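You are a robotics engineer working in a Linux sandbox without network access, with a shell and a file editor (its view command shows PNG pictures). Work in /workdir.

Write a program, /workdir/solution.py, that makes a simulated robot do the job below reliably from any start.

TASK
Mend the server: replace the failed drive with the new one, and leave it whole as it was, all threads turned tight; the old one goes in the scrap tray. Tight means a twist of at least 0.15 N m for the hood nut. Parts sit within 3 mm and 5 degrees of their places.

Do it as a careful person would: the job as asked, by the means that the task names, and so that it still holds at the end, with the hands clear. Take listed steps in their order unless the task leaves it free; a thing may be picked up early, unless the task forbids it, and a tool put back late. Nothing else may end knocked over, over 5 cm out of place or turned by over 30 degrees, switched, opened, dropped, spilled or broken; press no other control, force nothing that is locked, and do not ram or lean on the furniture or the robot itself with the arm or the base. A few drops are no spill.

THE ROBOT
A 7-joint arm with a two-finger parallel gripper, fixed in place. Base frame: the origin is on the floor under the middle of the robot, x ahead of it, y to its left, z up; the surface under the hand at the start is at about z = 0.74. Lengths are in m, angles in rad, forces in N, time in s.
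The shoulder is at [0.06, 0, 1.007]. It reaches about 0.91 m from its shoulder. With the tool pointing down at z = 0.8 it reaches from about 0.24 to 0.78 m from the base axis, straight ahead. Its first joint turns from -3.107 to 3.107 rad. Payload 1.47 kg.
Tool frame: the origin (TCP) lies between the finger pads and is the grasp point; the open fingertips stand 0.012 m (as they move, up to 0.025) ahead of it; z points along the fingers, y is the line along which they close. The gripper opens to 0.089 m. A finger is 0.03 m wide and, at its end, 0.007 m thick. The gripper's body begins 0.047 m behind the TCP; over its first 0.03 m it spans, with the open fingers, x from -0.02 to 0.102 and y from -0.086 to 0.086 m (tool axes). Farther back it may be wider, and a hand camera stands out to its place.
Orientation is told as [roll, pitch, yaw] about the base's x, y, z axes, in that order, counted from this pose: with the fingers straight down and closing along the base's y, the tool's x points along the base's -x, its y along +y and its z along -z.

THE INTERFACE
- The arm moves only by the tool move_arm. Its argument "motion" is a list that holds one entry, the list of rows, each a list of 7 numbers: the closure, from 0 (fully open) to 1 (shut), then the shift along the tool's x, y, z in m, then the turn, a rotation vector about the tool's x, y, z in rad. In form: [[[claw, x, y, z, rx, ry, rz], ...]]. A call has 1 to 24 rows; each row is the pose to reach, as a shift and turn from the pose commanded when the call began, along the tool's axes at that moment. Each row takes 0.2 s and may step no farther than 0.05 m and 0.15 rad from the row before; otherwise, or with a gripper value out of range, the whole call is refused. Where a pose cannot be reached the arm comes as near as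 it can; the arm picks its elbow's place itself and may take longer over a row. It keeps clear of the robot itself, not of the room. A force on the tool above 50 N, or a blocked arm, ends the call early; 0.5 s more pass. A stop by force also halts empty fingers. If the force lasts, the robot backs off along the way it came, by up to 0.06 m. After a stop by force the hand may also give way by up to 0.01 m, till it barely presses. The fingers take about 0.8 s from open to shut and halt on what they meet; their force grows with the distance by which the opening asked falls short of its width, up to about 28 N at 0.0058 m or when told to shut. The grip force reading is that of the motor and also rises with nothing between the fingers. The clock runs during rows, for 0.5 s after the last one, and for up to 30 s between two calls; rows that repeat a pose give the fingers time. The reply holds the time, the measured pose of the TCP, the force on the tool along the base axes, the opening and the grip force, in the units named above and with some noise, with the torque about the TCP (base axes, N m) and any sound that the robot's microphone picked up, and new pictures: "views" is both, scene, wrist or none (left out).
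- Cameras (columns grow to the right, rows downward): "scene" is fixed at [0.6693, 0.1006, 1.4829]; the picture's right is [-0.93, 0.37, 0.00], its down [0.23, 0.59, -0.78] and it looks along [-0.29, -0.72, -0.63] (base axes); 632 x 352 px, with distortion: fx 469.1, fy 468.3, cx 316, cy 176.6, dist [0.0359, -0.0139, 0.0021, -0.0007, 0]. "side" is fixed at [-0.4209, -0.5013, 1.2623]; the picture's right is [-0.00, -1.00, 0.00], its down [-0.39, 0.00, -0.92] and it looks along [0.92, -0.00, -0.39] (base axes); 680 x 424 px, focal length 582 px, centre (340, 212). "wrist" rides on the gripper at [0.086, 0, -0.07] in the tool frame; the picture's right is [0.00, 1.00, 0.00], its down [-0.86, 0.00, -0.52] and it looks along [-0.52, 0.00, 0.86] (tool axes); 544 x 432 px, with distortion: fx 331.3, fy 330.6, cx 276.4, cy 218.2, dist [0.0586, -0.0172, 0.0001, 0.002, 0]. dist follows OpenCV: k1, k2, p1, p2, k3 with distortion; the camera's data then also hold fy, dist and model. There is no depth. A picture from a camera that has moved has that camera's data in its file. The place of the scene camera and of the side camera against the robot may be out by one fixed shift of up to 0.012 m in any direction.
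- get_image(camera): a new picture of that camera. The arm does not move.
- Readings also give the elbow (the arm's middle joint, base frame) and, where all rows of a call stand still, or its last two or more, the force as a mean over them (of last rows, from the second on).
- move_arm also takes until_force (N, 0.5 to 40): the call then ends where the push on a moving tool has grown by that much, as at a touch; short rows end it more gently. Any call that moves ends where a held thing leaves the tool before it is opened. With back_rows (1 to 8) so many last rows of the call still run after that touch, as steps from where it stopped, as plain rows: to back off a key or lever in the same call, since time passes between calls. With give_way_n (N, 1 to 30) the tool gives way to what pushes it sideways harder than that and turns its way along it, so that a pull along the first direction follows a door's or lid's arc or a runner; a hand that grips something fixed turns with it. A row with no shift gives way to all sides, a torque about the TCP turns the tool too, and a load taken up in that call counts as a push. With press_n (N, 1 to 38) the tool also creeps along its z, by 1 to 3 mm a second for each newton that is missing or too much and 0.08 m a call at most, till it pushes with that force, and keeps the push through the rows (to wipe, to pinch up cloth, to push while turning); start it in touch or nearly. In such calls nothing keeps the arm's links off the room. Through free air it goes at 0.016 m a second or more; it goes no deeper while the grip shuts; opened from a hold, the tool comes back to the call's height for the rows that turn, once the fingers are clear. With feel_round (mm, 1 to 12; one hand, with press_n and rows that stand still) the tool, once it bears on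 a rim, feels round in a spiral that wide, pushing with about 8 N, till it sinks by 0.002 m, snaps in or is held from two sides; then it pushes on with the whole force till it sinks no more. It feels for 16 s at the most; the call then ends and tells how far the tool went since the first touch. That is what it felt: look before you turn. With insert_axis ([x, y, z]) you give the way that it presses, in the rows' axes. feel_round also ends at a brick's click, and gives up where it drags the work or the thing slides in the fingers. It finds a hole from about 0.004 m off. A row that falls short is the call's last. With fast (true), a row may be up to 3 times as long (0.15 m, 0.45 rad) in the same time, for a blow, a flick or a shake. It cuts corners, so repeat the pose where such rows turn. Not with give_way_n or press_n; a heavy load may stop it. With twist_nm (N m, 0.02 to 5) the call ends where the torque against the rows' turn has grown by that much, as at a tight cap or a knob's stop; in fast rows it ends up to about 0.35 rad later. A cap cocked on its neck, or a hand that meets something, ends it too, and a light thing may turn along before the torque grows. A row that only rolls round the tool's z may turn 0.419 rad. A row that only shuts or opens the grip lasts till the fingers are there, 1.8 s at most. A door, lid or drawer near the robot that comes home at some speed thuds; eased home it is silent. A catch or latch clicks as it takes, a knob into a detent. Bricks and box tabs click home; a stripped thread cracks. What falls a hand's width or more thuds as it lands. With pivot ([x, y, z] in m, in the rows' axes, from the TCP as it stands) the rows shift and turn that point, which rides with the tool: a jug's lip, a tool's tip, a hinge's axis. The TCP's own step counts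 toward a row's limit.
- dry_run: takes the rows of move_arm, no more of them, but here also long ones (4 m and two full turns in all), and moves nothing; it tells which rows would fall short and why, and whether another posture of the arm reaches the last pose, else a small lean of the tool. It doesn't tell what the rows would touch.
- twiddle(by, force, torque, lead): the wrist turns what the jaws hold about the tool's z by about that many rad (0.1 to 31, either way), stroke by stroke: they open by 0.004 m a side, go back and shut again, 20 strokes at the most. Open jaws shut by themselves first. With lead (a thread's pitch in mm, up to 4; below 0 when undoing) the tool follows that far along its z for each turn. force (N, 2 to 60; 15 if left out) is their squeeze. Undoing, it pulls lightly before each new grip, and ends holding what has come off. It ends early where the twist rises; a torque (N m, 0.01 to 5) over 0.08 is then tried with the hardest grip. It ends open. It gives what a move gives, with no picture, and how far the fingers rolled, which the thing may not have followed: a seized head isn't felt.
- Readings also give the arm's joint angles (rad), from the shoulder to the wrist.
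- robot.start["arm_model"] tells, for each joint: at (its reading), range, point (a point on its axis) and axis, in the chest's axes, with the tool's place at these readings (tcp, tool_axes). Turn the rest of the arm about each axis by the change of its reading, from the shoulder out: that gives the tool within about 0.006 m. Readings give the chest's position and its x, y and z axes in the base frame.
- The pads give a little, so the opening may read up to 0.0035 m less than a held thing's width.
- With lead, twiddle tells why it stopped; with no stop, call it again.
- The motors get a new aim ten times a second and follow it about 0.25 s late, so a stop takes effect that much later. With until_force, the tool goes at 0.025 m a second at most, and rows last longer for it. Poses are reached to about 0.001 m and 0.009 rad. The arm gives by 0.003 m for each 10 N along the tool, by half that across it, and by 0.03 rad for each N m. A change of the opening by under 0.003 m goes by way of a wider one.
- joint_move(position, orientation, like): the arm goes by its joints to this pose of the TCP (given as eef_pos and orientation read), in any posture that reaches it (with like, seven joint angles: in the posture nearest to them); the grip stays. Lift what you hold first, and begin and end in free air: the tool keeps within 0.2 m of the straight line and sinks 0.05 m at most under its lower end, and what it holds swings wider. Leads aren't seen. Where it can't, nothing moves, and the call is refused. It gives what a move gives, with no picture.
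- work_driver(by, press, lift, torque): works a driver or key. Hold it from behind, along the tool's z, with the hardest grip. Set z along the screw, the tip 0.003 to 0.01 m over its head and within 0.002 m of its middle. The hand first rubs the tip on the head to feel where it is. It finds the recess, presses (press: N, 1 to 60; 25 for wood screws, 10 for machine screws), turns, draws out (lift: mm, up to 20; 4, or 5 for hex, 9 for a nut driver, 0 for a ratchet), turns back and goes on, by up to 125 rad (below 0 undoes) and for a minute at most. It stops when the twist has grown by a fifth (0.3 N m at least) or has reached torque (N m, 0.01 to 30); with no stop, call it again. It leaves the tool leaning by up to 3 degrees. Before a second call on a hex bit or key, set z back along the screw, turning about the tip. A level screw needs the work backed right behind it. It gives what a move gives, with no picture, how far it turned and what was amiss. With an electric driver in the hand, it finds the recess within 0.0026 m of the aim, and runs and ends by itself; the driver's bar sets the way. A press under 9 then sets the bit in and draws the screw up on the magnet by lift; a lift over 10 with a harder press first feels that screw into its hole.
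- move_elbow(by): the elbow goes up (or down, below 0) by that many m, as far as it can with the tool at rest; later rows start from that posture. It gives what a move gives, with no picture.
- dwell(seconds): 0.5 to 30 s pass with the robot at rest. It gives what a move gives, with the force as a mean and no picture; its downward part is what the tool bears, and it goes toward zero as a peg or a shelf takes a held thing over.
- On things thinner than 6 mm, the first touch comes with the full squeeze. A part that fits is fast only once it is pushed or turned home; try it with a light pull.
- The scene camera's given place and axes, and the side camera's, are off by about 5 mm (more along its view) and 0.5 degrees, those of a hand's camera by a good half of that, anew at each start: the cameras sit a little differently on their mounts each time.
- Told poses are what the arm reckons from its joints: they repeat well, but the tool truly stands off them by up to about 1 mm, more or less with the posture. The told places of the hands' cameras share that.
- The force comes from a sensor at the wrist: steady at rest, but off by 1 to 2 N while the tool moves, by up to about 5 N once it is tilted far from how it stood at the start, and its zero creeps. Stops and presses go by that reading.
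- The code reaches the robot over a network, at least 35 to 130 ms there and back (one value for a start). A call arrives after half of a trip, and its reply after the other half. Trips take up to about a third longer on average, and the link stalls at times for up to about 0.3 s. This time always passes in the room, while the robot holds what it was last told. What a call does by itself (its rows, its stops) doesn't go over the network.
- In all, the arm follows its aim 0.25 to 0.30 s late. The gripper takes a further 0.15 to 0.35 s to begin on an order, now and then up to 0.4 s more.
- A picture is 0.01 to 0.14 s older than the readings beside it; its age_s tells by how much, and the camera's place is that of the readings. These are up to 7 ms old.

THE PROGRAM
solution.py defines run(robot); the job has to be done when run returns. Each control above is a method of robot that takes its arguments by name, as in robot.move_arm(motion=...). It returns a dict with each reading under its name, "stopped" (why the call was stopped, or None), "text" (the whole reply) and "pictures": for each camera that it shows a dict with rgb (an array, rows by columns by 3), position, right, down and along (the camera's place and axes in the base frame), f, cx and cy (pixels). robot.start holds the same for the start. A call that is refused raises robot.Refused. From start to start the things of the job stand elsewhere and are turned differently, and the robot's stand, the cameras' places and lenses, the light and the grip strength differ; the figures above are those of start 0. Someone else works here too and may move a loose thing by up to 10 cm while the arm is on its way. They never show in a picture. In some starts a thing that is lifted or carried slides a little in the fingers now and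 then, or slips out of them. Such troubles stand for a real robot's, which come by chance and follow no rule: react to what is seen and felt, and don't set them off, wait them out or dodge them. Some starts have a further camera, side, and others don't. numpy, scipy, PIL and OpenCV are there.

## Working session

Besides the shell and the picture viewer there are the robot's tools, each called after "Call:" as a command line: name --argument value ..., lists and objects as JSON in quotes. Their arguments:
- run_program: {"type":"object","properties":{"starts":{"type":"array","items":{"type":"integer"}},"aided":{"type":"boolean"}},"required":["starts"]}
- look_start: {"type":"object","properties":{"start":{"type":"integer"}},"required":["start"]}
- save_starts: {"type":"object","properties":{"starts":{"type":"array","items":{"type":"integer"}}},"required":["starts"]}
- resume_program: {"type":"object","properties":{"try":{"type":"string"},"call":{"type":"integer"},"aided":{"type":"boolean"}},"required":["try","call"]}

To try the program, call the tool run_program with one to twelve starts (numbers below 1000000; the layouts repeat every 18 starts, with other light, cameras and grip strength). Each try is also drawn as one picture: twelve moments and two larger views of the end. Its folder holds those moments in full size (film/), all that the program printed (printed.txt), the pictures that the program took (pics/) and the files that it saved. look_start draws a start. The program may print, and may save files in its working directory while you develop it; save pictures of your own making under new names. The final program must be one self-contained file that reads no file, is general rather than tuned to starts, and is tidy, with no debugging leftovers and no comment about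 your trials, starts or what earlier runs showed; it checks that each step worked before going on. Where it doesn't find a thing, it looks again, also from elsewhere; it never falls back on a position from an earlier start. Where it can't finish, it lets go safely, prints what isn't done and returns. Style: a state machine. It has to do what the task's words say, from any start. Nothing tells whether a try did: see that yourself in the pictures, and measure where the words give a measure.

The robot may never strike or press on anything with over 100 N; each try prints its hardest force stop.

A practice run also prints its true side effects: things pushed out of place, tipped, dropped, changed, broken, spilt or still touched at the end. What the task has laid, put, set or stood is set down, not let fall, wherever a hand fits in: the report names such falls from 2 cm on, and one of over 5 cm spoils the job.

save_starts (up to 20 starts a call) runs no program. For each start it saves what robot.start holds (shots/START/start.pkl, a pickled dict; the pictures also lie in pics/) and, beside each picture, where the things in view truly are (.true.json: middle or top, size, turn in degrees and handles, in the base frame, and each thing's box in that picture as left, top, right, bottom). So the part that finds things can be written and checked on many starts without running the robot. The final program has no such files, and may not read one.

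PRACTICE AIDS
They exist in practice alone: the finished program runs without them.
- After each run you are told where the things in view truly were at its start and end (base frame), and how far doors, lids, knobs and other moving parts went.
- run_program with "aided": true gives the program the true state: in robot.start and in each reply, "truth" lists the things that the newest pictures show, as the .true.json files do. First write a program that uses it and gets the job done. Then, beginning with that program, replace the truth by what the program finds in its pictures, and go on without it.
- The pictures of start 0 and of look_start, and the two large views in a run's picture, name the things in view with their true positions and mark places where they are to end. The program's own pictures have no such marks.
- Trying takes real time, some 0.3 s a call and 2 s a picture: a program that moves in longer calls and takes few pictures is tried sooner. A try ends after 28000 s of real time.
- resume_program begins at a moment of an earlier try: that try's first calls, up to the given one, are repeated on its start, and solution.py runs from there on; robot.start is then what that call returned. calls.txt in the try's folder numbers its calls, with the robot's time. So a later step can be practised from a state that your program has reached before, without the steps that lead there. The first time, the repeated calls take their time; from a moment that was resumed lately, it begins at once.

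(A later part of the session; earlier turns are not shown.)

```bash
cd /workdir; for s in 13 14; do grep -E "^==|see|held|take|SETB|INJ|TRUTH|DROP|Error" runs/014_start$s/log.txt | sed 's/, /,/g' | cut -c1-140 | sed -n '10,200p'; echo; done | head -120
```

```text
== survey
   see new drive 0.98 [169.8,40.0,-18.0,0.0,0.0,0.0] other 0.47
   see scrap tray 1.00 [290.3,-70.1,-114.0,0.0,0.0,0.0] other 0.64
== unscrew_nut
   see nut 0.80 [60.4,-0.2,18.0,0.0,0.0,-0.0] other 0.27
   see nut 0.75 [60.1,-0.4,18.0,0.0,0.0,-0.0] other 0.17
29 twid 0 {'by': -31,'lead': -1,'force': 20} 214.0 [0.4345,-0.4483,0.9276] [-0.003,0.0,-1.309] F [-0.1,-0.3,-0.2] w 0.0252 J [-0.9,0.4,0.1,-
   take nut [59.9,0.0,29.3,0.1,0.1,-150.1] off [0.0,0.0,0.0,0.0,0.0,0.0]
== park_nut
   INJECT ('nut','out') 0.081 [95.9,-44.1,56.1,0.1,0.1,-162.1]
!! SETBACK park_nut nothing of the right width is in the fingers
   DROPPED nut
   TRUTH hood nut [118.0,-26.0,-132.0] yaw 155 tilt 180
== lift_hood
   see hood 0.93 [0.3,-0.2,0.3,0.0,-0.0,-0.0] other 0.75
   see hood 0.67 [0.1,-0.5,0.4,-0.0,-0.0,0.1] other 0.61
   take hood [0.3,-0.2,0.4,-0.2,0.0,-0.1] off [0.3,0.1,0.3,-0.2,0.0,0.2]
== park_hood
   held hood 0.75 [-220.1,-19.8,-50.4,-0.1,-0.0,-0.4] slip [0.2,-0.2,0.1,0.0,-0.0,-0.0]
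   held hood 0.95 [-220.1,-19.8,-99.6,-0.1,0.0,0.2] slip [0.2,-0.2,0.2,0.0,0.0,0.1]
   see hood 1.00 [-220.1,-19.1,-99.2,0.0,-0.0,0.1] other 0.77
== pull_old_drive
   see open server 0.91 [0.0,0.1,0.0,0.0,0.0,0.0] other 0.12
   take failed drive [-2.0,0.0,-6.0,0.0,0.0,0.0] off [-0.4,-0.4,0.1,0.1,-0.2,0.1]
== scrap_old_drive
   held failed drive 1.00 [-2.1,-0.9,159.3,-0.2,0.2,-0.0] slip [-0.0,0.2,0.6,-0.1,0.0,0.1]
   INJECT ('failed drive','out') 0.268 [92.7,-45.9,156.9,-0.1,26.1,-30.0]
!! SETBACK scrap_old_drive nothing of the right width is in the fingers
   DROPPED failed drive
   TRUTH failed drive [130.0,-179.0,-133.0] yaw 79 tilt 90
== fetch_new_drive
   see new drive 0.97 [170.1,39.6,-18.0,0.0,0.0,0.0] other 0.44
   see new drive 0.78 [170.3,39.7,-18.0,0.0,0.0,0.1] other 0.32
   take new drive [170.2,39.4,-18.6,0.0,0.0,-0.1] off [0.1,-0.9,-1.4,-0.2,0.0,-0.1]
   INJECT ('new drive','out') 0.17 [170.2,38.9,151.2,-0.1,0.0,-0.1]
!! SETBACK fetch_new_drive nothing of the right width is in the fingers
   DROPPED new drive
   TRUTH drive [170.0,39.0,-79.0] yaw 0 tilt 0
== fetch_hood
   see hood 1.00 [-220.5,-19.5,-99.6,-0.0,-0.1,0.1] other 0.39
   see hood 0.93 [-220.4,-19.4,-99.8,0.0,-0.0,0.1] other 0.63
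   take hood [-220.5,-19.5,-99.7,0.1,0.0,0.1] off [0.0,-0.5,-0.3,-0.1,0.1,-0.0]
   INJECT ('hood','back') 0.147 [-220.5,-19.8,47.6,-0.0,0.0,0.1]
!! SETBACK fetch_hood nothing of the right width is in the fingers
   DROPPED hood
   TRUTH server hood [-222.0,-16.0,-110.0] yaw 1 tilt 0

== survey
   see new drive 0.97 [169.4,40.1,-18.0,0.0,0.0,-0.1] other 0.70
   see scrap tray 1.00 [289.6,-69.0,-114.0,0.0,0.0,0.1] other 0.64
== unscrew_nut
   see nut 0.92 [59.8,0.4,18.0,0.0,0.0,-0.0] other 0.19
   see nut 0.87 [59.5,0.3,18.0,0.0,0.0,-0.0] other 0.12
31 twid 0 {'by': -31,'lead': -1,'force': 20} 227.2 [0.3637,-0.4468,0.9275] [-0.009,0.005,-0.769] F [0.2,-0.2,-0.2] w 0.0252 J [-1.8,0.4,1.0,
   take nut [59.3,-0.2,28.3,0.6,0.0,-119.0] off [0.0,-0.0,0.0,0.0,0.0,0.0]
== park_nut
   INJECT ('nut','out') 0.073 [88.7,-35.9,55.9,0.4,0.0,133.7]
!! SETBACK park_nut nothing of the right width is in the fingers
   DROPPED nut
   TRUTH hood nut [202.0,-60.0,-129.0] yaw 126 tilt 90
== lift_hood
   see hood 0.95 [-0.1,0.1,-0.6,-0.0,-0.1,-0.0] other 0.95
   see hood 0.75 [-0.2,0.4,-0.2,-0.0,-0.2,0.0] other 0.57
   take hood [-0.2,0.2,-0.3,0.1,-0.2,0.1] off [-0.2,-0.1,0.5,0.1,-0.2,-0.0]
== park_hood
   held hood 0.81 [-219.9,-20.3,-50.4,0.0,-0.1,-0.1] slip [-0.3,-0.1,0.6,0.0,0.0,-0.1]
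   held hood 0.97 [-219.8,-19.9,-100.3,0.0,-0.2,-0.2] slip [-0.2,-0.0,0.5,0.0,-0.2,-0.1]
   see hood 1.00 [-219.7,-19.8,-99.9,0.0,-0.1,-0.2] other 0.91
== pull_old_drive
   see open server 0.82 [0.4,-0.1,0.0,0.0,0.0,0.1] other 0.18
   take failed drive [-2.0,0.0,-6.0,0.0,0.0,0.0] off [0.4,-0.4,-0.0,-0.5,0.0,-0.1]
   INJECT ('failed drive','out') 0.133 [-1.6,-0.2,130.0,-0.3,0.0,-0.0]
!! SETBACK pull_old_drive nothing of the right width is in the fingers
   DROPPED failed drive
   TRUTH failed drive [-2.0,0.0,-67.0] yaw 0 tilt 0
== fetch_new_drive
   see new drive 0.98 [169.3,40.5,-18.0,0.0,0.0,0.0] other 0.36
   see new drive 0.79 [169.1,40.7,-18.0,0.0,0.0,-0.2] other 0.36
   take new drive [169.2,39.9,-19.6,-0.0,0.0,-0.0] off [0.4,-0.5,-1.3,-0.1,0.1,-0.2]
   held new drive 0.73 [169.3,40.6,159.7,0.2,-0.1,-0.0] slip [0.0,-0.1,-0.4,0.2,0.1,-0.1]
== insert_new_drive
   INJECT ('new drive','out') 0.353 [-2.0,0.0,159.1,0.0,0.0,0.0]
!! SETBACK insert_new_drive nothing of the right width is in the fingers
   DROPPED new drive
   TRUTH drive [-39.0,5.0,3.0] yaw 115 tilt 90
== fetch_hood
   see hood 1.00 [-220.0,-19.3,-100.1,0.0,-0.1,-0.2] other 0.72
   see hood 0.97 [-220.3,-19.3,-100.0,0.0,-0.2,-0.2] other 0.65
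   take hood [-220.3,-19.3,-100.1,-0.0,-0.2,-0.3] off [0.0,0.1,-0.2,-0.0,0.0,0.3]
   INJECT ('hood','back') 0.144 [-220.1,-19.3,47.6,-0.0,-0.1,-0.1]
!! SETBACK fetch_hood nothing of the right width is in the fingers
   DROPPED hood
   TRUTH server hood [-219.0,-20.0,-111.0] yaw -2 tilt 0
```

```bash
cd /workdir && cat src/a_vision.py
```

```text
"""Swaps the failed drive of a server for the new one.

A thing is found by matching a model of its edges to a picture. Each model has its origin in
the middle of the thing's top, with z up. The server's frame is that of its seated hood: x runs
along it toward the nut and y from its front to its back. Lengths are in m, angles in rad.
"""
import math
from collections import Counter, namedtuple
from dataclasses import dataclass

import cv2
import numpy as np
from scipy.ndimage import gaussian_filter1d, maximum_filter, minimum_filter
from scipy.spatial.transform import Rotation

UP = np.array([0.0, 0.0, 1.0])
RED, GREEN, BLUE = np.eye(3)
GREY = np.ones(3) / 3

# The robot
FINGERS_DOWN = np.diag([-1.0, 1.0, -1.0])
SHOULDER = np.array([0.06, 0.0, 1.007])
WRIST = (0, 0, -0.247)
FULL_OPENING = 0.089
TABLE_HEIGHT = 0.74

# The parts
BOARD_THICKNESS = 0.008
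SERVER_HALF = (0.082, 0.052)
SERVER_HEIGHT = 0.142
HOOD_HEIGHT = 0.042
HANDLE_X = -0.004
STUD_X, STUD_HEIGHT = 0.06, 0.0128
NUT_RADIUS, NUT_HEIGHT, THREAD_LENGTH = 0.0126, 0.018, 0.006
BAYS_X = np.array([-0.06, -0.031, -0.002, 0.027])
TAB_LEVEL, DECK_LEVEL = -0.006, -0.038
DRIVE_LENGTH = 0.124
TRAY_HALF, TRAY_HEIGHT, TRAY_WALL = (0.058, 0.078), 0.028, 0.004


# ---------------------------------------------------------------- geometry

def rot(vector):
    return Rotation.from_rotvec(vector).as_matrix()


def unit(v):
    return v / np.maximum(np.linalg.norm(v, axis=-1, keepdims=True), 1e-12)


def wrap(angle):
    return (angle + math.pi) % math.tau - math.pi


def azimuth(point):
    return math.atan2(point[1], point[0])


class Pose:
    """A place and a turn. Calling it maps points out of its frame, @ chains two poses."""

    def __init__(self, p, R=np.eye(3)):
        self.p, self.R = np.array(p, float), np.array(R, float)

    def __call__(self, points):
        return np.asarray(points, float) @ self.R.T + self.p

    def __matmul__(self, other):
        return Pose(self(other.p), self.R @ other.R)

    def inverse(self):
        return Pose(-self.R.T @ self.p, self.R.T)

    def nudged(self, d):
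        return self @ Pose(d[:3], rot(d[3:]))

    def nudge_to(self, other):
        step = self.inverse() @ other
        return np.r_[step.p, Rotation.from_matrix(step.R).as_rotvec()]

    def raised(self, height):
        return Pose(self.p + UP * height, self.R)

    def at_height(self, z):
        return self.raised(z - self.p[2])

    def upright(self):
        return at(*self.p, self.yaw)

    @property
    def yaw(self):
        return math.atan2(-self.R[0, 1], self.R[1, 1])


def at(x, y, z, yaw=0.0):
    """An upright pose."""
    return Pose((x, y, z), rot(UP * yaw))


def hand(p, yaw, tilt=0.0):
    """A pose of the tool with the fingers down. A tilt above 0 raises the camera's side."""
    return Pose(p, rot(UP * yaw) @ rot((0, tilt, 0)) @ FINGERS_DOWN)


def fingertip(opening):
    """How far the fingertips stand ahead of the TCP; they move on an arc."""
    return math.sqrt(0.055 ** 2 - (opening / 2 - 0.009) ** 2) - 0.03


def grid(half_x, half_y, z=0.0, spacing=0.01):
    xs, ys = (np.linspace(-h, h, 2 * math.ceil(h / spacing) + 1) for h in (half_x, half_y))
    return np.stack(np.broadcast_arrays(*np.meshgrid(xs, ys), z), -1)


def block(half_x, half_y, top, bottom, x=0.0, y=0.0):
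    """A box as its centre and its half sizes."""
    return np.array([(x, y, (top + bottom) / 2), (half_x, half_y, abs(top - bottom) / 2)])


def points_in(blocks):
    return np.vstack([(centre + grid(half[0], half[1], z)).reshape(-1, 3)
                      for centre, half in blocks
                      for z in np.linspace(-half[2], half[2], math.ceil(half[2] / 0.005) + 1)])


def gaps(points, blocks):
    """How far each point is outside the nearest of the blocks."""
    return np.min([(np.abs(points - centre) - half).max(-1) for centre, half in blocks], 0)


def hidden(eye, points, blocks):
    """Which points any of the blocks hides from the eye."""
    rays = points - eye
    rays = np.where(np.abs(rays) < 1e-9, 1e-9, rays)
    ends = np.array([[(centre + side * half - eye) / rays for centre, half in blocks]
                     for side in (-1, 1)])
    near, far = ends.min(0).max(-1), ends.max(0).min(-1)
    return ((near < far) & (near < 0.99) & (far > 0)).any(0)


def finger_blocks(opening):
    y, z = opening / 2, fingertip(opening)
    return [part for side in (-1, 1)
            for part in (block(0.015, 0.004, z, z - 0.06, y=side * (y + 0.004)),
                         block(0.017, 0.012, z - 0.022, z - 0.08, y=side * (y + 0.02)))]


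def body_blocks(opening):
    """The gripper's body, the wrist and the camera."""
    return [block(0.02, 0.05 + 0.4 * opening, -0.047, -0.08),
            block(0.05, 0.05, -0.08, -0.25, -0.008), block(0.02, 0.016, -0.062, -0.1, 0.085)]


# ---------------------------------------------------------------- models of the things
# A model gives the edges that show from an eye at a point of its frame, as rows of: a point,
# the edge's direction, the side that is brighter, and the mix of colours in which it is.

LABEL = Pose((-0.0085, 0, -0.0695), [[0, 0, -1], [1, 0, 0], [0, -1, 0]])


def line(a, b, bright, colour):
    a, b = np.array(a, float), np.array(b, float)
    n = max(4, int(np.linalg.norm(b - a) / 0.002))
    shares = np.arange(1, n + 1)[:, None] / (n + 1)
    return np.c_[a + shares * (b - a), np.tile([*unit(b - a), *bright, *colour], (n, 1))]


def circle(centre, radius, colour):
    angles = np.linspace(0, math.tau, 48, endpoint=False)
    out = np.c_[np.cos(angles), np.sin(angles), 0 * angles]
    return np.c_[centre + radius * out, np.cross(UP, out), -out, np.tile(colour, (48, 1))]


def box(eye, centre, half, outline, crease=None):
    """The outline of a box and the creases round its top; without height, only its top."""
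    centre, axes, edges = np.array(centre, float), np.eye(3), []
    for k, i, j in ((0, 1, 2), (1, 0, 2), (2, 0, 1)):
        for si, sj in ((1, 1), (-1, 1), (1, -1), (-1, -1)):
            if half[2] == 0 and (k == 2 or sj < 0):
                continue
            middle = centre + si * half[i] * axes[i] + sj * half[j] * axes[j]
            ends = middle - half[k] * axes[k], middle + half[k] * axes[k]
            sees_i, sees_j = si * (eye - middle)[i] > 0, sj * (eye - middle)[j] > 0
            if sees_i != sees_j:
                edges.append(line(*ends, -si * axes[i] - sj * axes[j] * bool(half[2]), outline))
            elif sees_i and crease is not None and j == 2 and sj > 0:
                edges.append(line(*ends, -si * axes[i], crease))
    return np.vstack(edges or [np.zeros((0, 12))])


def finger_edges(opening):
    z, y, edges = fingertip(opening) - 0.0011, opening / 2, []
    for side in (-1, 1):
        tip = [(0.015, side * (y + dy), z) for dy in (0.003, 0.0065)]
        flank = [(0.015, side * (y + 0.0075), z - dz) for dz in (0.001, 0.013)]
        edges += [line(*tip, (0, 0, 1), GREY), line(*flank, (0, side, 0), GREY)]
    return np.vstack(edges)


def hood(eye):
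    return box(eye, (0, 0, 0), (*SERVER_HALF, 0), BLUE, BLUE)


def loose_hood(eye):
    return np.vstack([hood(eye), circle((STUD_X, 0, 0), 0.0034, -BLUE)])


def nut(eye):
    top = circle((0, 0, 0), NUT_RADIUS, BLUE - RED)
    foot = circle((0, 0, -0.0135), 0.0124, BLUE - RED)
    facing = (top[:, 6:9] * (eye - top[:, :3])).sum(1) < 0
    top[facing, 9:] = RED
    return np.vstack([top, foot[facing], circle((0, 0, 0), 0.0032, -BLUE)])


def white_tip(eye, x=0.0, z=0.0):
    return box(eye, (x, -0.0166, z), (0.0049, 0.0033, 0), BLUE, BLUE)


def green_tab(eye):
    edges = box(eye, (0, 0.00335, -0.01), (0.005, 0.01665, 0.01), GREEN - RED)
    return np.vstack([edges[edges[:, 1] > -0.0132], white_tip(eye)])


def open_server(eye, bays=BAYS_X):
    rim = box(eye, (0, 0, -0.0435), (0.0818, 0.0523, 0), -RED, GREY)
    collar = circle((STUD_X, 0, -0.004), 0.00665, GREY)
    return np.vstack([rim, collar] + [white_tip(eye, x, TAB_LEVEL) for x in bays])


def new_drive(eye):
    body = box(eye, (0, 0, -0.07), (0.0085, 0.038, 0.05), -RED, BLUE)
    body = body[~hidden(eye, body[:, :3], [block(0.0055, 0.0205, 0.0005, -0.02)])]
    return np.vstack([green_tab(eye), body])


def label_plate(eye):
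    edges = box(UP, (0, 0, 0), (0.0341, 0.0445, 0), GREY)
    for columns in np.split(edges[:, :9], 3, axis=1):
        columns[:] = columns @ LABEL.R.T
    edges[:, :3] += LABEL.p
    return edges[:len(edges) * (eye[0] < -0.02)]


def stud_tip(eye):
    return circle((0, 0, 0), 0.0018, GREY)


def tray(eye):
    return box(eye, (0, 0, 0), (*TRAY_HALF, 0), GREEN - BLUE, GREEN - BLUE)


def has_handle(view, pose):
    handle = view.colours(pose(grid(0.015, 0.003, 0.018, 0.003) + (HANDLE_X, 0, 0)))
    return np.median(handle) < 0.75 * np.median(view.colours(pose(grid(0.07, 0.04))))


def has_nut(view, pose):
    return has_handle(view, pose) and is_blue(view, pose @ at(STUD_X, 0, NUT_HEIGHT))


def is_blue(view, pose):
    return view.tint(pose(grid(0.008, 0.008, -0.006, 0.004)), BLUE, RED) > 0.08


def is_green(view, pose):
    return view.tint(pose(grid(0.004, 0.014, 0, 0.002) + (0, 0.004, 0)), GREEN, RED) > 0.1


def is_red(view, pose):
    return view.tint(pose(grid(0.004, 0.014, 0, 0.002) + (0, 0.004, 0)), RED, GREEN) > 0.2


def has_tabs(view, pose):
    return sum(is_green(view, pose @ at(x, 0, TAB_LEVEL)) for x in BAYS_X) >= len(BAYS_X) - 1


def is_yellow(view, pose):
    return view.tint(pose(grid(0.05, 0.07, -0.02)), GREEN, BLUE) > 0.2


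def any_colour(view, pose):
    return True


# How far a fit may move a thing along its x, y, z and turn it about them.
ON_A_LEVEL = (0.005, 0.005, 0, 0, 0, 0.05)
NEAR_A_LEVEL = (0.005, 0.005, 0.005, 0.002, 0.002, 0.05)
ANY_WAY = (0.005, 0.005, 0.005, 0.05, 0.05, 0.05)
UP_AND_DOWN = (0, 0, 0.005, 0, 0, 0)
SLID = (0.0001, 0.0005, 0.005, 0, 0, 0)
SWUNG_ABOUT_Y = (0.002, 0.001, 0.005, 0.005, 0.05, 0.005)
SWUNG_ABOUT_X = (0.001, 0.003, 0.005, 0.05, 0.01, 0.01)


@dataclass(eq=False)
class Thing:
    name: str
    model: callable
    check: callable             # tests its colours
    blocks: list                # its shape, to keep the hand off it
    cell: float = 0.0015        # how finely it is searched for
    turn: float = math.pi       # by how much it can turn before it looks the same
    resting: tuple = ON_A_LEVEL


BODY = block(*SERVER_HALF, TAB_LEVEL, -SERVER_HEIGHT)
HOOD_BLOCKS = [block(*SERVER_HALF, 0, -HOOD_HEIGHT), block(0.025, 0.007, 0.022, 0, HANDLE_X)]
DRIVE_BLOCKS = [block(0.005, 0.02, 0, -0.02), block(0.0085, 0.038, -0.02, -DRIVE_LENGTH)]
TRAY_BLOCKS = [wall for side in (-1, 1) for wall in (
    block(0.002, TRAY_HALF[1], 0, -TRAY_HEIGHT, x=side * (TRAY_HALF[0] - 0.002)),
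    block(TRAY_HALF[0], 0.002, 0, -TRAY_HEIGHT, y=side * (TRAY_HALF[1] - 0.002)))]
FIXTURES = [BODY, block(0.007, 0.007, STUD_HEIGHT, -0.01, STUD_X),
            block(0.4, 0.1, 0.12, -SERVER_HEIGHT, y=0.27),
            block(0.6, 0.4, -SERVER_HEIGHT - 0.003, -0.3)]

CLOSED_SERVER = Thing("server", hood, has_nut, [BODY], 0.004, resting=NEAR_A_LEVEL)
OPEN_SERVER = Thing("open server", open_server, has_tabs, [BODY], turn=0.6)
STUD = Thing("stud", stud_tip, any_colour, [], 0.0005, 0)
TRAY = Thing("scrap tray", tray, is_yellow, TRAY_BLOCKS, 0.003, math.pi / 2)
NUT = Thing("nut", nut, is_blue, [block(NUT_RADIUS, NUT_RADIUS, 0, -NUT_HEIGHT)], turn=0)
HOOD = Thing("hood", loose_hood, has_handle, HOOD_BLOCKS, 0.003, math.pi / 2, NEAR_A_LEVEL)
OLD_DRIVE = Thing("failed drive", label_plate, any_colour, DRIVE_BLOCKS, 0.003)
NEW_DRIVE = Thing("new drive", green_tab, is_green, DRIVE_BLOCKS)


# ---------------------------------------------------------------- pictures

def camera_axes(picture):
    axes = np.array([picture["right"], picture["down"], picture["along"]]).T
    return Rotation.from_matrix(axes).as_matrix()


def robust_solve(residuals, x, spread, scale):
    """Least squares that disregards outliers; spread is how far each unknown may be from 0."""
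    x, spread = x.copy(), np.array(spread, float)
    free = np.flatnonzero(spread)
    prior = spread[free] ** -2
    for _ in range(4):
        r = residuals(x)
        J = np.stack([residuals(x + 1e-6 * step) - r for step in np.eye(len(x))[free]], 1) / 1e-6
        weighted = J.T / (1 + (r / scale) ** 2) ** 2
        x[free] -= np.linalg.solve(weighted @ J + np.diag(prior), weighted @ r + prior * x[free])
    return x


class View:
    """A picture with the pose of its camera and, for the wrist, of the tool and its opening."""

    def __init__(self, picture, camera=None, tool=None, opening=None):
        self.rgb = picture["rgb"].astype(np.float32)
        self.camera = camera or Pose(picture["position"], camera_axes(picture))
        self.tool, self.opening = tool, opening
        self.focal = np.array([picture["f"], picture.get("fy", picture["f"])])
        self.centre = np.array([picture["cx"], picture["cy"]])
        self.distortion = picture.get("dist", np.zeros(5))

    def project(self, points):
        c = self.camera.inverse()(points)
        x, y = (np.clip(c[..., i] / np.maximum(c[..., 2], 1e-3), -1.5, 1.5) for i in (0, 1))
        k1, k2, p1, p2, k3 = self.distortion
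        r2 = x * x + y * y
        gain = 1 + r2 * (k1 + r2 * (k2 + r2 * k3))
        u = x * gain + 2 * p1 * x * y + p2 * (r2 + 2 * x * x)
        v = y * gain + 2 * p2 * x * y + p1 * (r2 + 2 * y * y)
        return np.stack([u, v], -1) * self.focal + self.centre

    def sample(self, pixels):
        flat = pixels.astype(np.float32).reshape(len(pixels), -1, 2)
        colours = cv2.remap(self.rgb, flat, None, cv2.INTER_LINEAR,
                            borderMode=cv2.BORDER_REPLICATE)
        return colours.reshape(*pixels.shape[:-1], 3)

    def shows(self, points):
        """Which points lie in the picture and not behind a finger."""
        pixels = self.project(points)
        shown = ((pixels > 4) & (pixels < np.array(self.rgb.shape[1::-1]) - 5)).all(-1)
        if self.tool:
            eye, local = self.tool.inverse()(self.camera.p), self.tool.inverse()(points)
            shown &= ~hidden(eye, local, finger_blocks(self.opening))
        return shown

    def colours(self, points):
        return self.sample(self.project(points)) + 1

    def tint(self, points, more, less):
        """How much more of one colour than of another the points have, from -1 to 1."""
        colours = self.colours(points)
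        return np.percentile(colours @ (more - less) / (colours @ (more + less)), 75)

    def edges_of(self, model, pose):
        """The model's edges in this view, thinned out evenly; none if most of it is unseen."""
        edges = model(pose.inverse()(self.camera.p))
        shown = self.shows(pose(edges[:, :3]))
        edges = edges[shown & (shown.sum() > 0.3 * len(edges))]
        cells = np.round(self.project(pose(edges[:, :3])) / 3)
        return edges[np.unique(cells, axis=0, return_index=True)[1]]

    def match(self, edges, pose, reach):
        """Looks across each edge for a step in the picture, up to reach pixels away.

        Gives a function that tells by how many pixels the edges miss these steps at a pose.
        """
        points = edges[:, :3]
        pixels = self.project(pose(points))
        along = unit(self.project(pose(points + 1e-4 * edges[:, 3:6])) - pixels)
        across = along[:, ::-1] * (1, -1)
        bright = self.project(pose(points + 1e-4 * edges[:, 6:9])) - pixels
        across *= np.sign((across * bright).sum(1))[:, None]
        steps = np.arange(-reach - 3, reach + 3.1, 0.5)
        strips = (pixels[:, None, None] + steps[:, None, None] * across[:, None, None]
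                  + np.arange(-1.5, 2)[:, None] * along[:, None, None])
        profile = (self.sample(strips).mean(2) * edges[:, None, 9:]).sum(2)
        slope = 2 * gaussian_filter1d(profile, 1.6, axis=1, order=1)[:, 5:-5]
        before, here, after, steps = slope[:, :-2], slope[:, 1:-1], slope[:, 2:], steps[6:-6]
        score = here * (here >= before) * (here > after) * (1 - 0.5 * (steps / reach) ** 2)
        offsets = steps + 0.25 * (before - after) / np.minimum(before - 2 * here + after, -1e-6)
        found = pixels + across * offsets[np.arange(len(score)), score.argmax(1)][:, None]
        good = score.max(1) > 1.5
        points, found, across = points[good], found[good], across[good]
        return lambda trial: ((self.project(trial(points)) - found) * across).sum(1)

    def search(self, model, around, radius, turn, cell):
        """The upright poses at which the model's top matches best, best first.

        They lie on the level of a pose, within a radius of it and turned by up to an angle.
        """
        edges = model(UP)
        edges = edges[edges[:, 2] > edges[:, 2].max() - 0.003]
        edges = edges[np.unique(np.round(edges[:, :2] / cell), axis=0, return_index=True)[1]]
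        size = math.ceil(np.linalg.norm(edges[:, :2], axis=1).max() / cell)
        places = grid(radius + size * cell, radius + size * cell, edges[:, 2].mean(), cell)
        plan, shown = self.colours(around(places)), self.shows(around(places))
        layers = []
        for colour in np.unique(edges[:, 9:], axis=0):
            image = cv2.GaussianBlur(plan @ colour, (0, 0), 1.0)
            slopes = np.array(np.gradient(image)[::-1])
            slopes *= shown / (np.hypot(*slopes) + 3)
            layers.append((slopes.astype(np.float32), edges[(edges[:, 9:] == colour).all(1)]))
        yaws = np.linspace(-turn, turn, 2 * math.ceil(turn * size / 2) + 1)
        scores = np.zeros((len(yaws), *shown.shape), np.float32)
        for score, yaw in zip(scores, yaws):
            for slopes, part in layers:
                turned = at(0, 0, 0, yaw)
                columns, rows, _ = np.round(turned(part[:, :3]) / cell).astype(int).T + size
                for slope, bright in zip(slopes, turned(part[:, 6:9]).T):
                    kernel = np.zeros((2 * size + 1,) * 2, np.float32)
                    np.add.at(kernel, (rows, columns), bright)
                    score += cv2.filter2D(slope, -1, kernel, borderType=cv2.BORDER_CONSTANT)
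        best = scores.max(0)
        peaks = np.argwhere((best == maximum_filter(best, size)) & (best > 0.1 * len(edges)))
        peaks = sorted(peaks, key=lambda peak: -best[tuple(peak)])[:8]
        return [around @ at(*places[r, c, :2], 0, yaws[scores[:, r, c].argmax()])
                for r, c in peaks]

    def locate(self, thing, around, radius, turn=math.pi):
        """The thing's pose on the level of a pose and within a radius of it, or None."""
        turn = min(turn, thing.turn)
        guesses = [around] + self.search(thing.model, around, radius, turn, thing.cell)
        if turn == math.pi:
            guesses += [guess @ at(0, 0, 0, math.pi) for guess in guesses]
        return recognise([self], thing, guesses, thing.resting)

    def free_spot(self, wish, half):
        """The pose nearest to the wish at which a rectangle covers bare board only, or None."""
        spacing = 0.005
        places = grid(0.2, 0.15, 0, spacing)
        colours = cv2.blur(self.colours(wish(places)), (3, 3))
        hues, shown = unit(colours), self.shows(wish(places))
        bare = shown & (np.linalg.norm(hues - np.median(hues[shown], 0), axis=-1) < 0.07)
        size = [2 * round(h / spacing) + 1 for h in half[::-1]]
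        spots = places[minimum_filter(bare, size, mode="constant")]
        return wish @ Pose(min(spots, key=np.linalg.norm)) if len(spots) else None


def fit(views, model, guess, spread, reaches=(10, 5, 3, 2)):
    """The model's pose near a guess, and the share of its edges that the views show there."""
    x = np.zeros(6)
    for reach in reaches:
        pose = guess.nudged(x)
        edges = [view.edges_of(model, pose) for view in views]
        if min(map(len, edges)) < 6:
            return guess, 0.0
        parts = [view.match(seen, pose, reach) for view, seen in zip(views, edges)]

        def misses(nudge):
            return np.concatenate([part(guess.nudged(nudge)) for part in parts])

        x = robust_solve(misses, x, spread, reach / 2)
    return guess.nudged(x), np.sum(np.abs(misses(x)) < 1) / sum(map(len, edges))


def recognise(views, thing, guesses, spread):
    """The thing's pose that fits best near any of the guesses, or None if it isn't there."""
    fits = [fit(views, thing.model, guess, spread) for guess in guesses]
    fits = [(pose, share) for pose, share in fits if share > 0.6 and thing.check(views[0], pose)]
    return max(fits, key=lambda found: found[1])[0] if fits else None
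```

```bash
cd /workdir && sed -n 1,420p src/b_job.py
```

```text
class Camera:
    """The wrist camera, and how it sits on the tool."""

    def __init__(self, robot, arm):
        self.robot, self.arm = robot, arm
        picture = robot.start["pictures"]["wrist"]
        self.told = arm.pose.inverse() @ Pose(picture["position"], camera_axes(picture))
        self.mount = self.told

    def look(self):
        picture = self.robot.get_image(camera="wrist")["pictures"]["wrist"]
        tool = Pose(self.arm.pose.p, camera_axes(picture) @ self.told.R.T)
        return View(picture, tool @ self.mount, tool, self.arm.opening)

    def aimed_at(self, point, distance, yaw, tilt=0.45):
        """The tool's pose that has a point in the free part of the picture, above the fingers."""
        turn = hand((0, 0, 0), yaw, tilt)
        return Pose(point - turn(self.told((0, -0.17 * distance, distance))), turn.R)

    def calibrate(self, sightings, server):
        """Sets the mount so that views of the hood from all sides agree, and the fingers show
        where they are. Gives the server's pose and the pixels by which the edges still miss."""
        rims = [view.match(view.edges_of(hood, pose), pose, 2) for view, pose in sightings]
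        views, fingers = [view for view, _ in sightings], []

        def misses(x):
            for view in views:
                view.camera = view.tool @ self.told.nudged(x[:6])
            return np.concatenate([rim(server.nudged(x[6:12])) - x[12] for rim in rims]
                                  + [finger(view.tool) for finger, view in zip(fingers, views)])

        x, spread = np.zeros(13), [0.005] * 3 + [0.01] * 3 + [0.02] * 3 + [0.002, 0.002, 0.1, 1]
        for scale in (20, 5, 1):
            x = robust_solve(misses, x, spread, scale)
        fingers += [view.match(finger_edges(view.opening), view.tool, 4) for view in views]
        for scale in (2, 0.6):
            x = robust_solve(misses, x, spread, scale)
        self.mount = self.told.nudged(x[:6])
        return server.nudged(x[6:12]).upright(), np.median(np.abs(misses(x)))


# ---------------------------------------------------------------- the arm

class Setback(Exception):
    """A step didn't work out."""


class Arm:
    """Moves the tool to poses in the base frame, and notices when a held thing is gone.

    pose is where the tool is; aim is the commanded pose, from which the rows count.
    """

    def __init__(self, robot):
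        self.robot, self.claw, self.held_width = robot, 0.0, None
        self.note(robot.start)

    def note(self, reply):
        turn = Rotation.from_euler("xyz", reply["orientation"]).as_matrix()
        self.pose = self.aim = Pose(reply["eef_pos"], turn @ FINGERS_DOWN)
        self.opening, self.joints = reply["opening"], reply["joint angles"]
        if self.held_width and abs(self.opening - self.held_width) > 0.004:
            self.held_width = None
            raise Setback("nothing of the right width is in the fingers")
        return reply["stopped"] or ""

    def move(self, poses, **options):
        rows = [[self.claw, *self.aim.nudge_to(pose).tolist()] for pose in poses]
        return self.note(self.robot.move_arm(motion=[rows], **options))

    def follow(self, poses, **options):
        """Goes through the poses; tells whether it was stopped on the way."""
        if self.move(poses, **options):
            return True
        miss = self.pose.nudge_to(poses[-1])
        if np.linalg.norm(miss[:3]) > 0.01 or np.linalg.norm(miss[3:]) > 0.1:
            raise Setback("the arm doesn't reach")
        self.aim = self.pose.nudged(0.75 * miss)
        return False

    def roll_at(self, pose):
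        """About where the last joint stands at a pose."""
        return wrap(azimuth(pose.p) - pose.yaw + math.pi)

    def swing(self, target):
        """Goes to a pose by the joints, into the posture with the elbow up."""
        self.note(self.robot.joint_move(
            position=target.p.tolist(),
            orientation=Rotation.from_matrix(target.R @ FINGERS_DOWN).as_euler("xyz").tolist(),
            like=[azimuth(target.p), 0.0, 0.0, 1.7, 0.0, 1.4, self.roll_at(target)]))

    def go(self, target, step=0.035, **options):
        """Goes straight to a pose, turning the way that keeps the last joint in its range.

        Tells whether it was stopped on the way.
        """
        start, spin = self.aim, wrap(target.yaw - self.aim.yaw)
        roll = self.joints[6] - spin + wrap(azimuth(target.p) - azimuth(start.p))
        if abs(roll) > max(2.9, abs(self.joints[6]) + 0.1):
            spin += math.copysign(math.tau, roll)
        lean = Rotation.from_matrix(start.R.T @ rot(-UP * spin) @ target.R).as_rotvec()
        shift = target.p - start.p
        count = math.ceil(max(np.linalg.norm(shift) / step,
                              (abs(spin) + np.linalg.norm(lean)) / 0.145, 1))
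        path = [Pose(start.p + t * shift, rot(UP * spin * t) @ start.R @ rot(lean * t))
                for t in np.arange(1, count + 1) / count]
        return any(self.follow(path[i:i + 23] + path[i:i + 23][-1:], **options)
                   for i in range(0, count, 23))

    def feel(self, target, force=4, step=0.004):
        """Goes gently toward a pose; tells whether something stands in the way."""
        for _ in range(5):
            before = self.pose.p
            if not self.go(target, step, until_force=force):
                return False
            if np.linalg.norm(self.pose.p - before) < 0.001:
                break
            step = 0.002
        return True

    def ease_down(self, target):
        """Comes down to a pose in short steps, each of which lessens the last one's miss."""
        for height in (0.008, 0.003, 0):
            if self.feel(target.raised(height), step=0.005):
                raise Setback("something is in the hand's way")

    def feel_round(self, press):
        """Presses down and feels round for the opening that the held thing has missed."""
        self.move([self.aim] * 3, press_n=press, feel_round=3,
                  insert_axis=(self.aim.R.T @ -UP).tolist())

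    def grip(self, width):
        self.claw, self.held_width = 1.0, width
        self.follow([self.aim] * 2)

    def open(self, opening):
        self.claw, self.held_width = 1 - opening / FULL_OPENING, None
        self.follow([self.aim] * 2)

    def twiddle(self, way, **options):
        """Turns the nut on (1) or off (-1) for a while; gives the reason for an early stop."""
        self.held_width = None
        stop = self.note(self.robot.twiddle(by=31 * way, lead=way, force=20, **options))
        self.claw = 1 - self.opening / FULL_OPENING
        return stop


# ---------------------------------------------------------------- the job

Grip = namedtuple("Grip", "tool width model play")
Grip.__doc__ = """The tool's pose in a thing's frame, the width between the fingers, the model
that shows from there, and how the thing can move in the fingers."""


def corner_at(corner, yaw, tilt, width):
    """The tool's pose that has the lower corner of the tilted fingertips at a point."""
    turn = hand((0, 0, 0), yaw, tilt)
    return Pose(corner - turn((-0.015 * np.sign(tilt), 0, fingertip(width))), turn.R)


FACING = -math.pi / 2
NUT_GRIPS = [Grip(hand((0, 0, 0.009), FACING + k * math.pi / 6), 0.025, nut, SLID)
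             for k in sorted(range(-5, 7), key=abs)]
HOOD_GRIPS = [Grip(hand((HANDLE_X, 0, 0.027), yaw), 0.014, loose_hood, SWUNG_ABOUT_Y)
              for yaw in (math.pi, 0)]
PULLING_GRIP = Grip(corner_at((-0.009, 0, -0.018), 0, -math.radians(30), 0.04), 0.04,
                    label_plate, SWUNG_ABOUT_Y)
FITTING_GRIP = Grip(corner_at((0, -0.014, -0.018), FACING, math.radians(20), 0.01), 0.01,
                    new_drive, SWUNG_ABOUT_X)
FOOT = (0, 0, -DRIVE_LENGTH)
TIGHTENING_TORQUE = 0.25
MOST_SETBACKS = 5

Step = namedtuple("Step", "next if_empty_handed aim")
STEPS = {
    "find_server": Step("calibrate", "find_server", "find the server"),
    "calibrate": Step("survey", "find_server", "measure the server"),
    "survey": Step("unscrew_nut", "survey", "find the tray and the new drive"),
    "unscrew_nut": Step("park_nut", "unscrew_nut", "unscrew the hood nut"),
    "park_nut": Step("lift_hood", "unscrew_nut", "put the nut aside"),
    "lift_hood": Step("park_hood", "lift_hood", "lift the hood off"),
    "park_hood": Step("pull_old_drive", "lift_hood", "put the hood aside"),
    "pull_old_drive": Step("scrap_old_drive", "pull_old_drive", "pull the failed drive"),
    "scrap_old_drive": Step("fetch_new_drive", "pull_old_drive", "lay it in the scrap tray"),
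    "fetch_new_drive": Step("insert_new_drive", "fetch_new_drive", "fetch the new drive"),
    "insert_new_drive": Step("press_new_drive", "fetch_new_drive", "put it in the empty bay"),
    "press_new_drive": Step("fetch_hood", "press_new_drive", "press it home"),
    "fetch_hood": Step("fit_hood", "fetch_hood", "fetch the hood"),
    "fit_hood": Step("fetch_nut", "fetch_hood", "put the hood back on"),
    "fetch_nut": Step("start_nut", "fetch_nut", "fetch the nut"),
    "start_nut": Step("tighten_nut", "fetch_nut", "set it on the stud"),
    "tighten_nut": Step(None, "fetch_nut", "turn it tight"),
}


class Job:
    """The state machine. Each state is a method that checks its own work; it may name the
    state to go to in place of the next one, or raise a Setback."""

    def __init__(self, robot):
        self.robot, self.arm = robot, Arm(robot)
        self.camera = Camera(robot, self.arm)
        self.server = self.bay = self.spot = self.tip = None
        self.places, self.lost = {}, set()
        self.thing = self.grip = self.held = None

    def run(self):
        state, setbacks = "find_server", Counter()
        while state:
            try:
                state = getattr(self, state)() or STEPS[state].next
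            except (Setback, self.robot.Refused) as trouble:
                print(f"Trying to {STEPS[state].aim}: {trouble}")
                setbacks[state] += 1
                if self.thing and not self.arm.held_width:
                    self.note_loss()
                if setbacks[state] >= MOST_SETBACKS:
                    break
                if not self.thing:
                    state = STEPS[state].if_empty_handed
        self.withdraw()
        left = list(STEPS)[list(STEPS).index(state):] if state else []
        print("Not done: " + "; ".join(STEPS[s].aim for s in left) if left else "Job done.")

    # -- getting about

    @property
    def board(self):
        return self.server.raised(-SERVER_HEIGHT)

    @property
    def stud(self):
        return self.server @ at(STUD_X, 0, 0)

    def clear_height(self):
        """The TCP's height at which the hand and what it holds pass over everything."""
        hang = 0.03
        if self.thing:
            lowest = self.held_pose()(points_in(self.thing.blocks))[:, 2].min()
            hang = max(hang, self.arm.pose.p[2] - lowest)
        return self.server.p[2] + 0.035 + hang

    def rise(self, step=0.02):
        if self.arm.pose.p[2] < self.clear_height() - 0.005:
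            self.arm.go(self.arm.aim.at_height(self.clear_height()), step)

    def travel(self, target):
        self.rise()
        if abs(self.arm.joints[2]) > (1.3 if self.thing else 0.7):
            self.arm.go(self.arm.aim.at_height(max(self.arm.aim.p[2], self.clear_height() + 0.05)))
            self.arm.swing(self.arm.aim)
        above = target.at_height(max(target.p[2], self.clear_height()))
        if self.arm.go(above) or (above.p[2] > target.p[2] + 0.001 and self.arm.go(target)):
            raise Setback("the arm was stopped on its way")

    def room(self, tool, opening, thing):
        """How much room the hand has at a pose, the thing apart: 0 for none, 1 for enough."""
        if np.linalg.norm(tool(WRIST) - SHOULDER) > 0.7 or abs(self.arm.roll_at(tool)) > 2.8:
            return -math.inf
        obstacles = [(self.server, FIXTURES)] + [
            (pose, other.blocks) for other, pose in self.places.items()
            if other is not thing and other not in self.lost]
        parts = (points_in(finger_blocks(opening)), 0.004), (points_in(body_blocks(opening)), 0.015)
        return min(1, *(gaps((pose.inverse() @ tool)(points), blocks).min() / enough
                        for pose, blocks in obstacles for points, enough in parts))

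    # -- looking

    def look_at(self, pose, distance, tilt=0.45):
        """Looks down on a pose, at less of a tilt where the wrist would be near the shoulder."""
        for lean in np.linspace(tilt, 0, 5):
            stance = self.camera.aimed_at(pose.p, distance, self.server.yaw + FACING, lean)
            if np.linalg.norm(stance(WRIST)[:2]) > 0.38:
                break
        self.travel(stance)
        return self.camera.look()

    def find(self, thing):
        """Where a thing is. A lost one is looked for where it was, also from other sides."""
        place = self.places[thing]
        if thing not in self.lost:
            return place
        for x, y, distance in ((0, 0, 0.3), (-0.1, -0.05, 0.36), (0.1, -0.05, 0.36)):
            view = self.look_at(Pose(place.p + self.server.R @ (x, y, 0)), distance)
            pose = view.locate(thing, place, 0.2)
            if pose:
                self.places[thing] = pose
                self.lost.remove(thing)
                return pose
        raise Setback(f"the {thing.name} isn't to be seen")

    def confirm(self, thing, within):
        """Sees that a thing is within so much of its known place; gives the view."""
        view, place = self.camera.look(), self.places[thing]
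        pose = view.locate(thing, place, 0.11, turn=0.5)
        if not pose:
            self.lost.add(thing)
            raise Setback(f"the {thing.name} isn't where it should be")
        self.places[thing] = pose
        if np.linalg.norm(pose.p - place.p) > within:
            raise Setback(f"the {thing.name} has moved")
        return view

    def find_open_server(self):
        for x, distance in ((0, 0.22), (-0.03, 0.3), (0.03, 0.36)):
            view = self.look_at(self.server @ at(x, 0, 0), distance, math.radians(20))
            pose = view.locate(OPEN_SERVER, self.server, 0.11)
            if pose:
                self.server = pose
                return view
        raise Setback("the server's bays aren't to be seen")

    def find_spot(self, wish, half):
        for distance in (0.36, 0.45):
            spot = self.look_at(wish, distance).free_spot(wish, half)
            if spot:
                return spot
        raise Setback("there is no free place on the board")

    def held_pose(self):
        return self.arm.pose @ self.held

    def see_held(self):
        """Measures how the held thing has slid or swung in the fingers, and gives its pose."""
        view, fits = self.camera.look(), []
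        pivot = Pose((0, 0, 0.015))
        for swing in sorted(np.arange(-0.8, 0.81, 0.1), key=abs):
            held = pivot.nudged((0, 0, 0, 0, swing, 0)) @ pivot.inverse() @ self.held
            fits += [fit([view], self.grip.model, (view.tool @ held).raised(-slide), self.grip.play)
                     for slide in (0, 0.004, 0.008, 0.012)]
            pose, share = max(fits, key=lambda found: found[1])
            if share > 0.7 or self.grip.play is SLID:
                break
        if share > 0.55:
            self.held = view.tool.inverse() @ pose
        return self.held_pose()

    # -- handling

    def reach_for(self, thing, grips):
        """Brings the open fingers round a thing, in the first grip for which there is room."""
        pose = self.find(thing)
        rooms = [self.room(pose @ grip.tool, grip.width + 0.015, thing) for grip in grips]
        if max(rooms) <= 0:
            raise Setback(f"there is no room to grip the {thing.name}")
        grip = grips[np.argmax(rooms)]
        self.rise()
        self.arm.open(grip.width + 0.015)
        self.travel((pose @ grip.tool).raised(0.07))
        views = [self.confirm(thing, 0.012)]
        self.arm.go((self.places[thing] @ grip.tool).raised(0.06))
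        self.arm.ease_down(self.places[thing] @ grip.tool)
        views.append(self.confirm(thing, 0.003))
        self.places[thing] = fit(views, thing.model, self.places[thing], NEAR_A_LEVEL)[0]
        return grip

    def take(self, thing, grip):
        self.thing, self.grip = thing, grip
        self.held = self.arm.pose.inverse() @ self.places[thing]
        self.arm.grip(grip.width)

    def let_go(self, clearance=0.015):
        self.places[self.thing], self.thing = self.held_pose(), None
        self.arm.open(self.grip.width + clearance)

    def note_loss(self):
        self.lost.add(self.thing)
        self.let_go()

    def set_down(self, targets):
        """Stands the held thing on the board at the first target with room for the hand."""
        thing = self.thing
        target = max(targets, key=lambda pose: self.room(pose @ self.held.inverse(),
                                                         self.grip.width + 0.015, thing))
        self.travel(target.raised(0.05) @ self.held.inverse())
        self.see_held()
        self.arm.feel(target.raised(0.012) @ self.held.inverse(), step=0.005)
        self.arm.feel(target.raised(-0.006) @ self.held.inverse(), step=0.002)
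        if abs(self.see_held().p[2] - target.p[2]) > 0.004:
            raise Setback(f"the {thing.name} doesn't reach the board")
        self.let_go()
        self.rise()
        self.places[thing] = target
        self.confirm(thing, 0.11)

    def seat(self, target, catch, force):
        """Lowers the held thing into its place, at whose mouth it may catch that high above."""
        self.arm.ease_down(target.raised(catch + 0.002) @ self.held.inverse())
        self.arm.feel(target.raised(-0.006) @ self.held.inverse(), force, step=0.002)
        if self.see_held().p[2] - target.p[2] > catch / 2:
            self.arm.feel_round(10)
            if self.see_held().p[2] - target.p[2] > catch / 2:
                raise Setback(f"the {self.thing.name} doesn't go into its place")

    def withdraw(self):
        """Puts back what the hand still holds, and takes the hand clear."""
        if not self.server:
            return
        try:
            if self.thing:
                target = self.places[self.thing] @ self.held.inverse()
                self.travel(target.at_height(self.clear_height()))
                self.arm.feel(target.raised(-0.003))
        except (Setback, self.robot.Refused) as trouble:
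            print(f"Trying to put the {self.thing.name} back: {trouble}")
        self.arm.open(min(self.arm.opening + 0.015, FULL_OPENING))
        self.arm.go(self.arm.aim.at_height(max(self.arm.aim.p[2], self.server.p[2] + 0.15)))

    # -- the states

    def find_server(self):
        level = at(0, 0, TABLE_HEIGHT + BOARD_THICKNESS + SERVER_HEIGHT)
        fixed = [View(p) for name, p in self.robot.start["pictures"].items() if name != "wrist"]
        places = [pose.p for view in fixed if (pose := view.locate(CLOSED_SERVER, level, 0.8))]
        scene = fixed[0].camera
        centre = scene.p + scene.R[:, 2] * (TABLE_HEIGHT - scene.p[2]) / scene.R[2, 2]
        places += [(level @ at(0, 0, 0, azimuth(centre) + turn))((0.6, 0, 0))
                   for turn in (0, 0.5, -0.5)]
```

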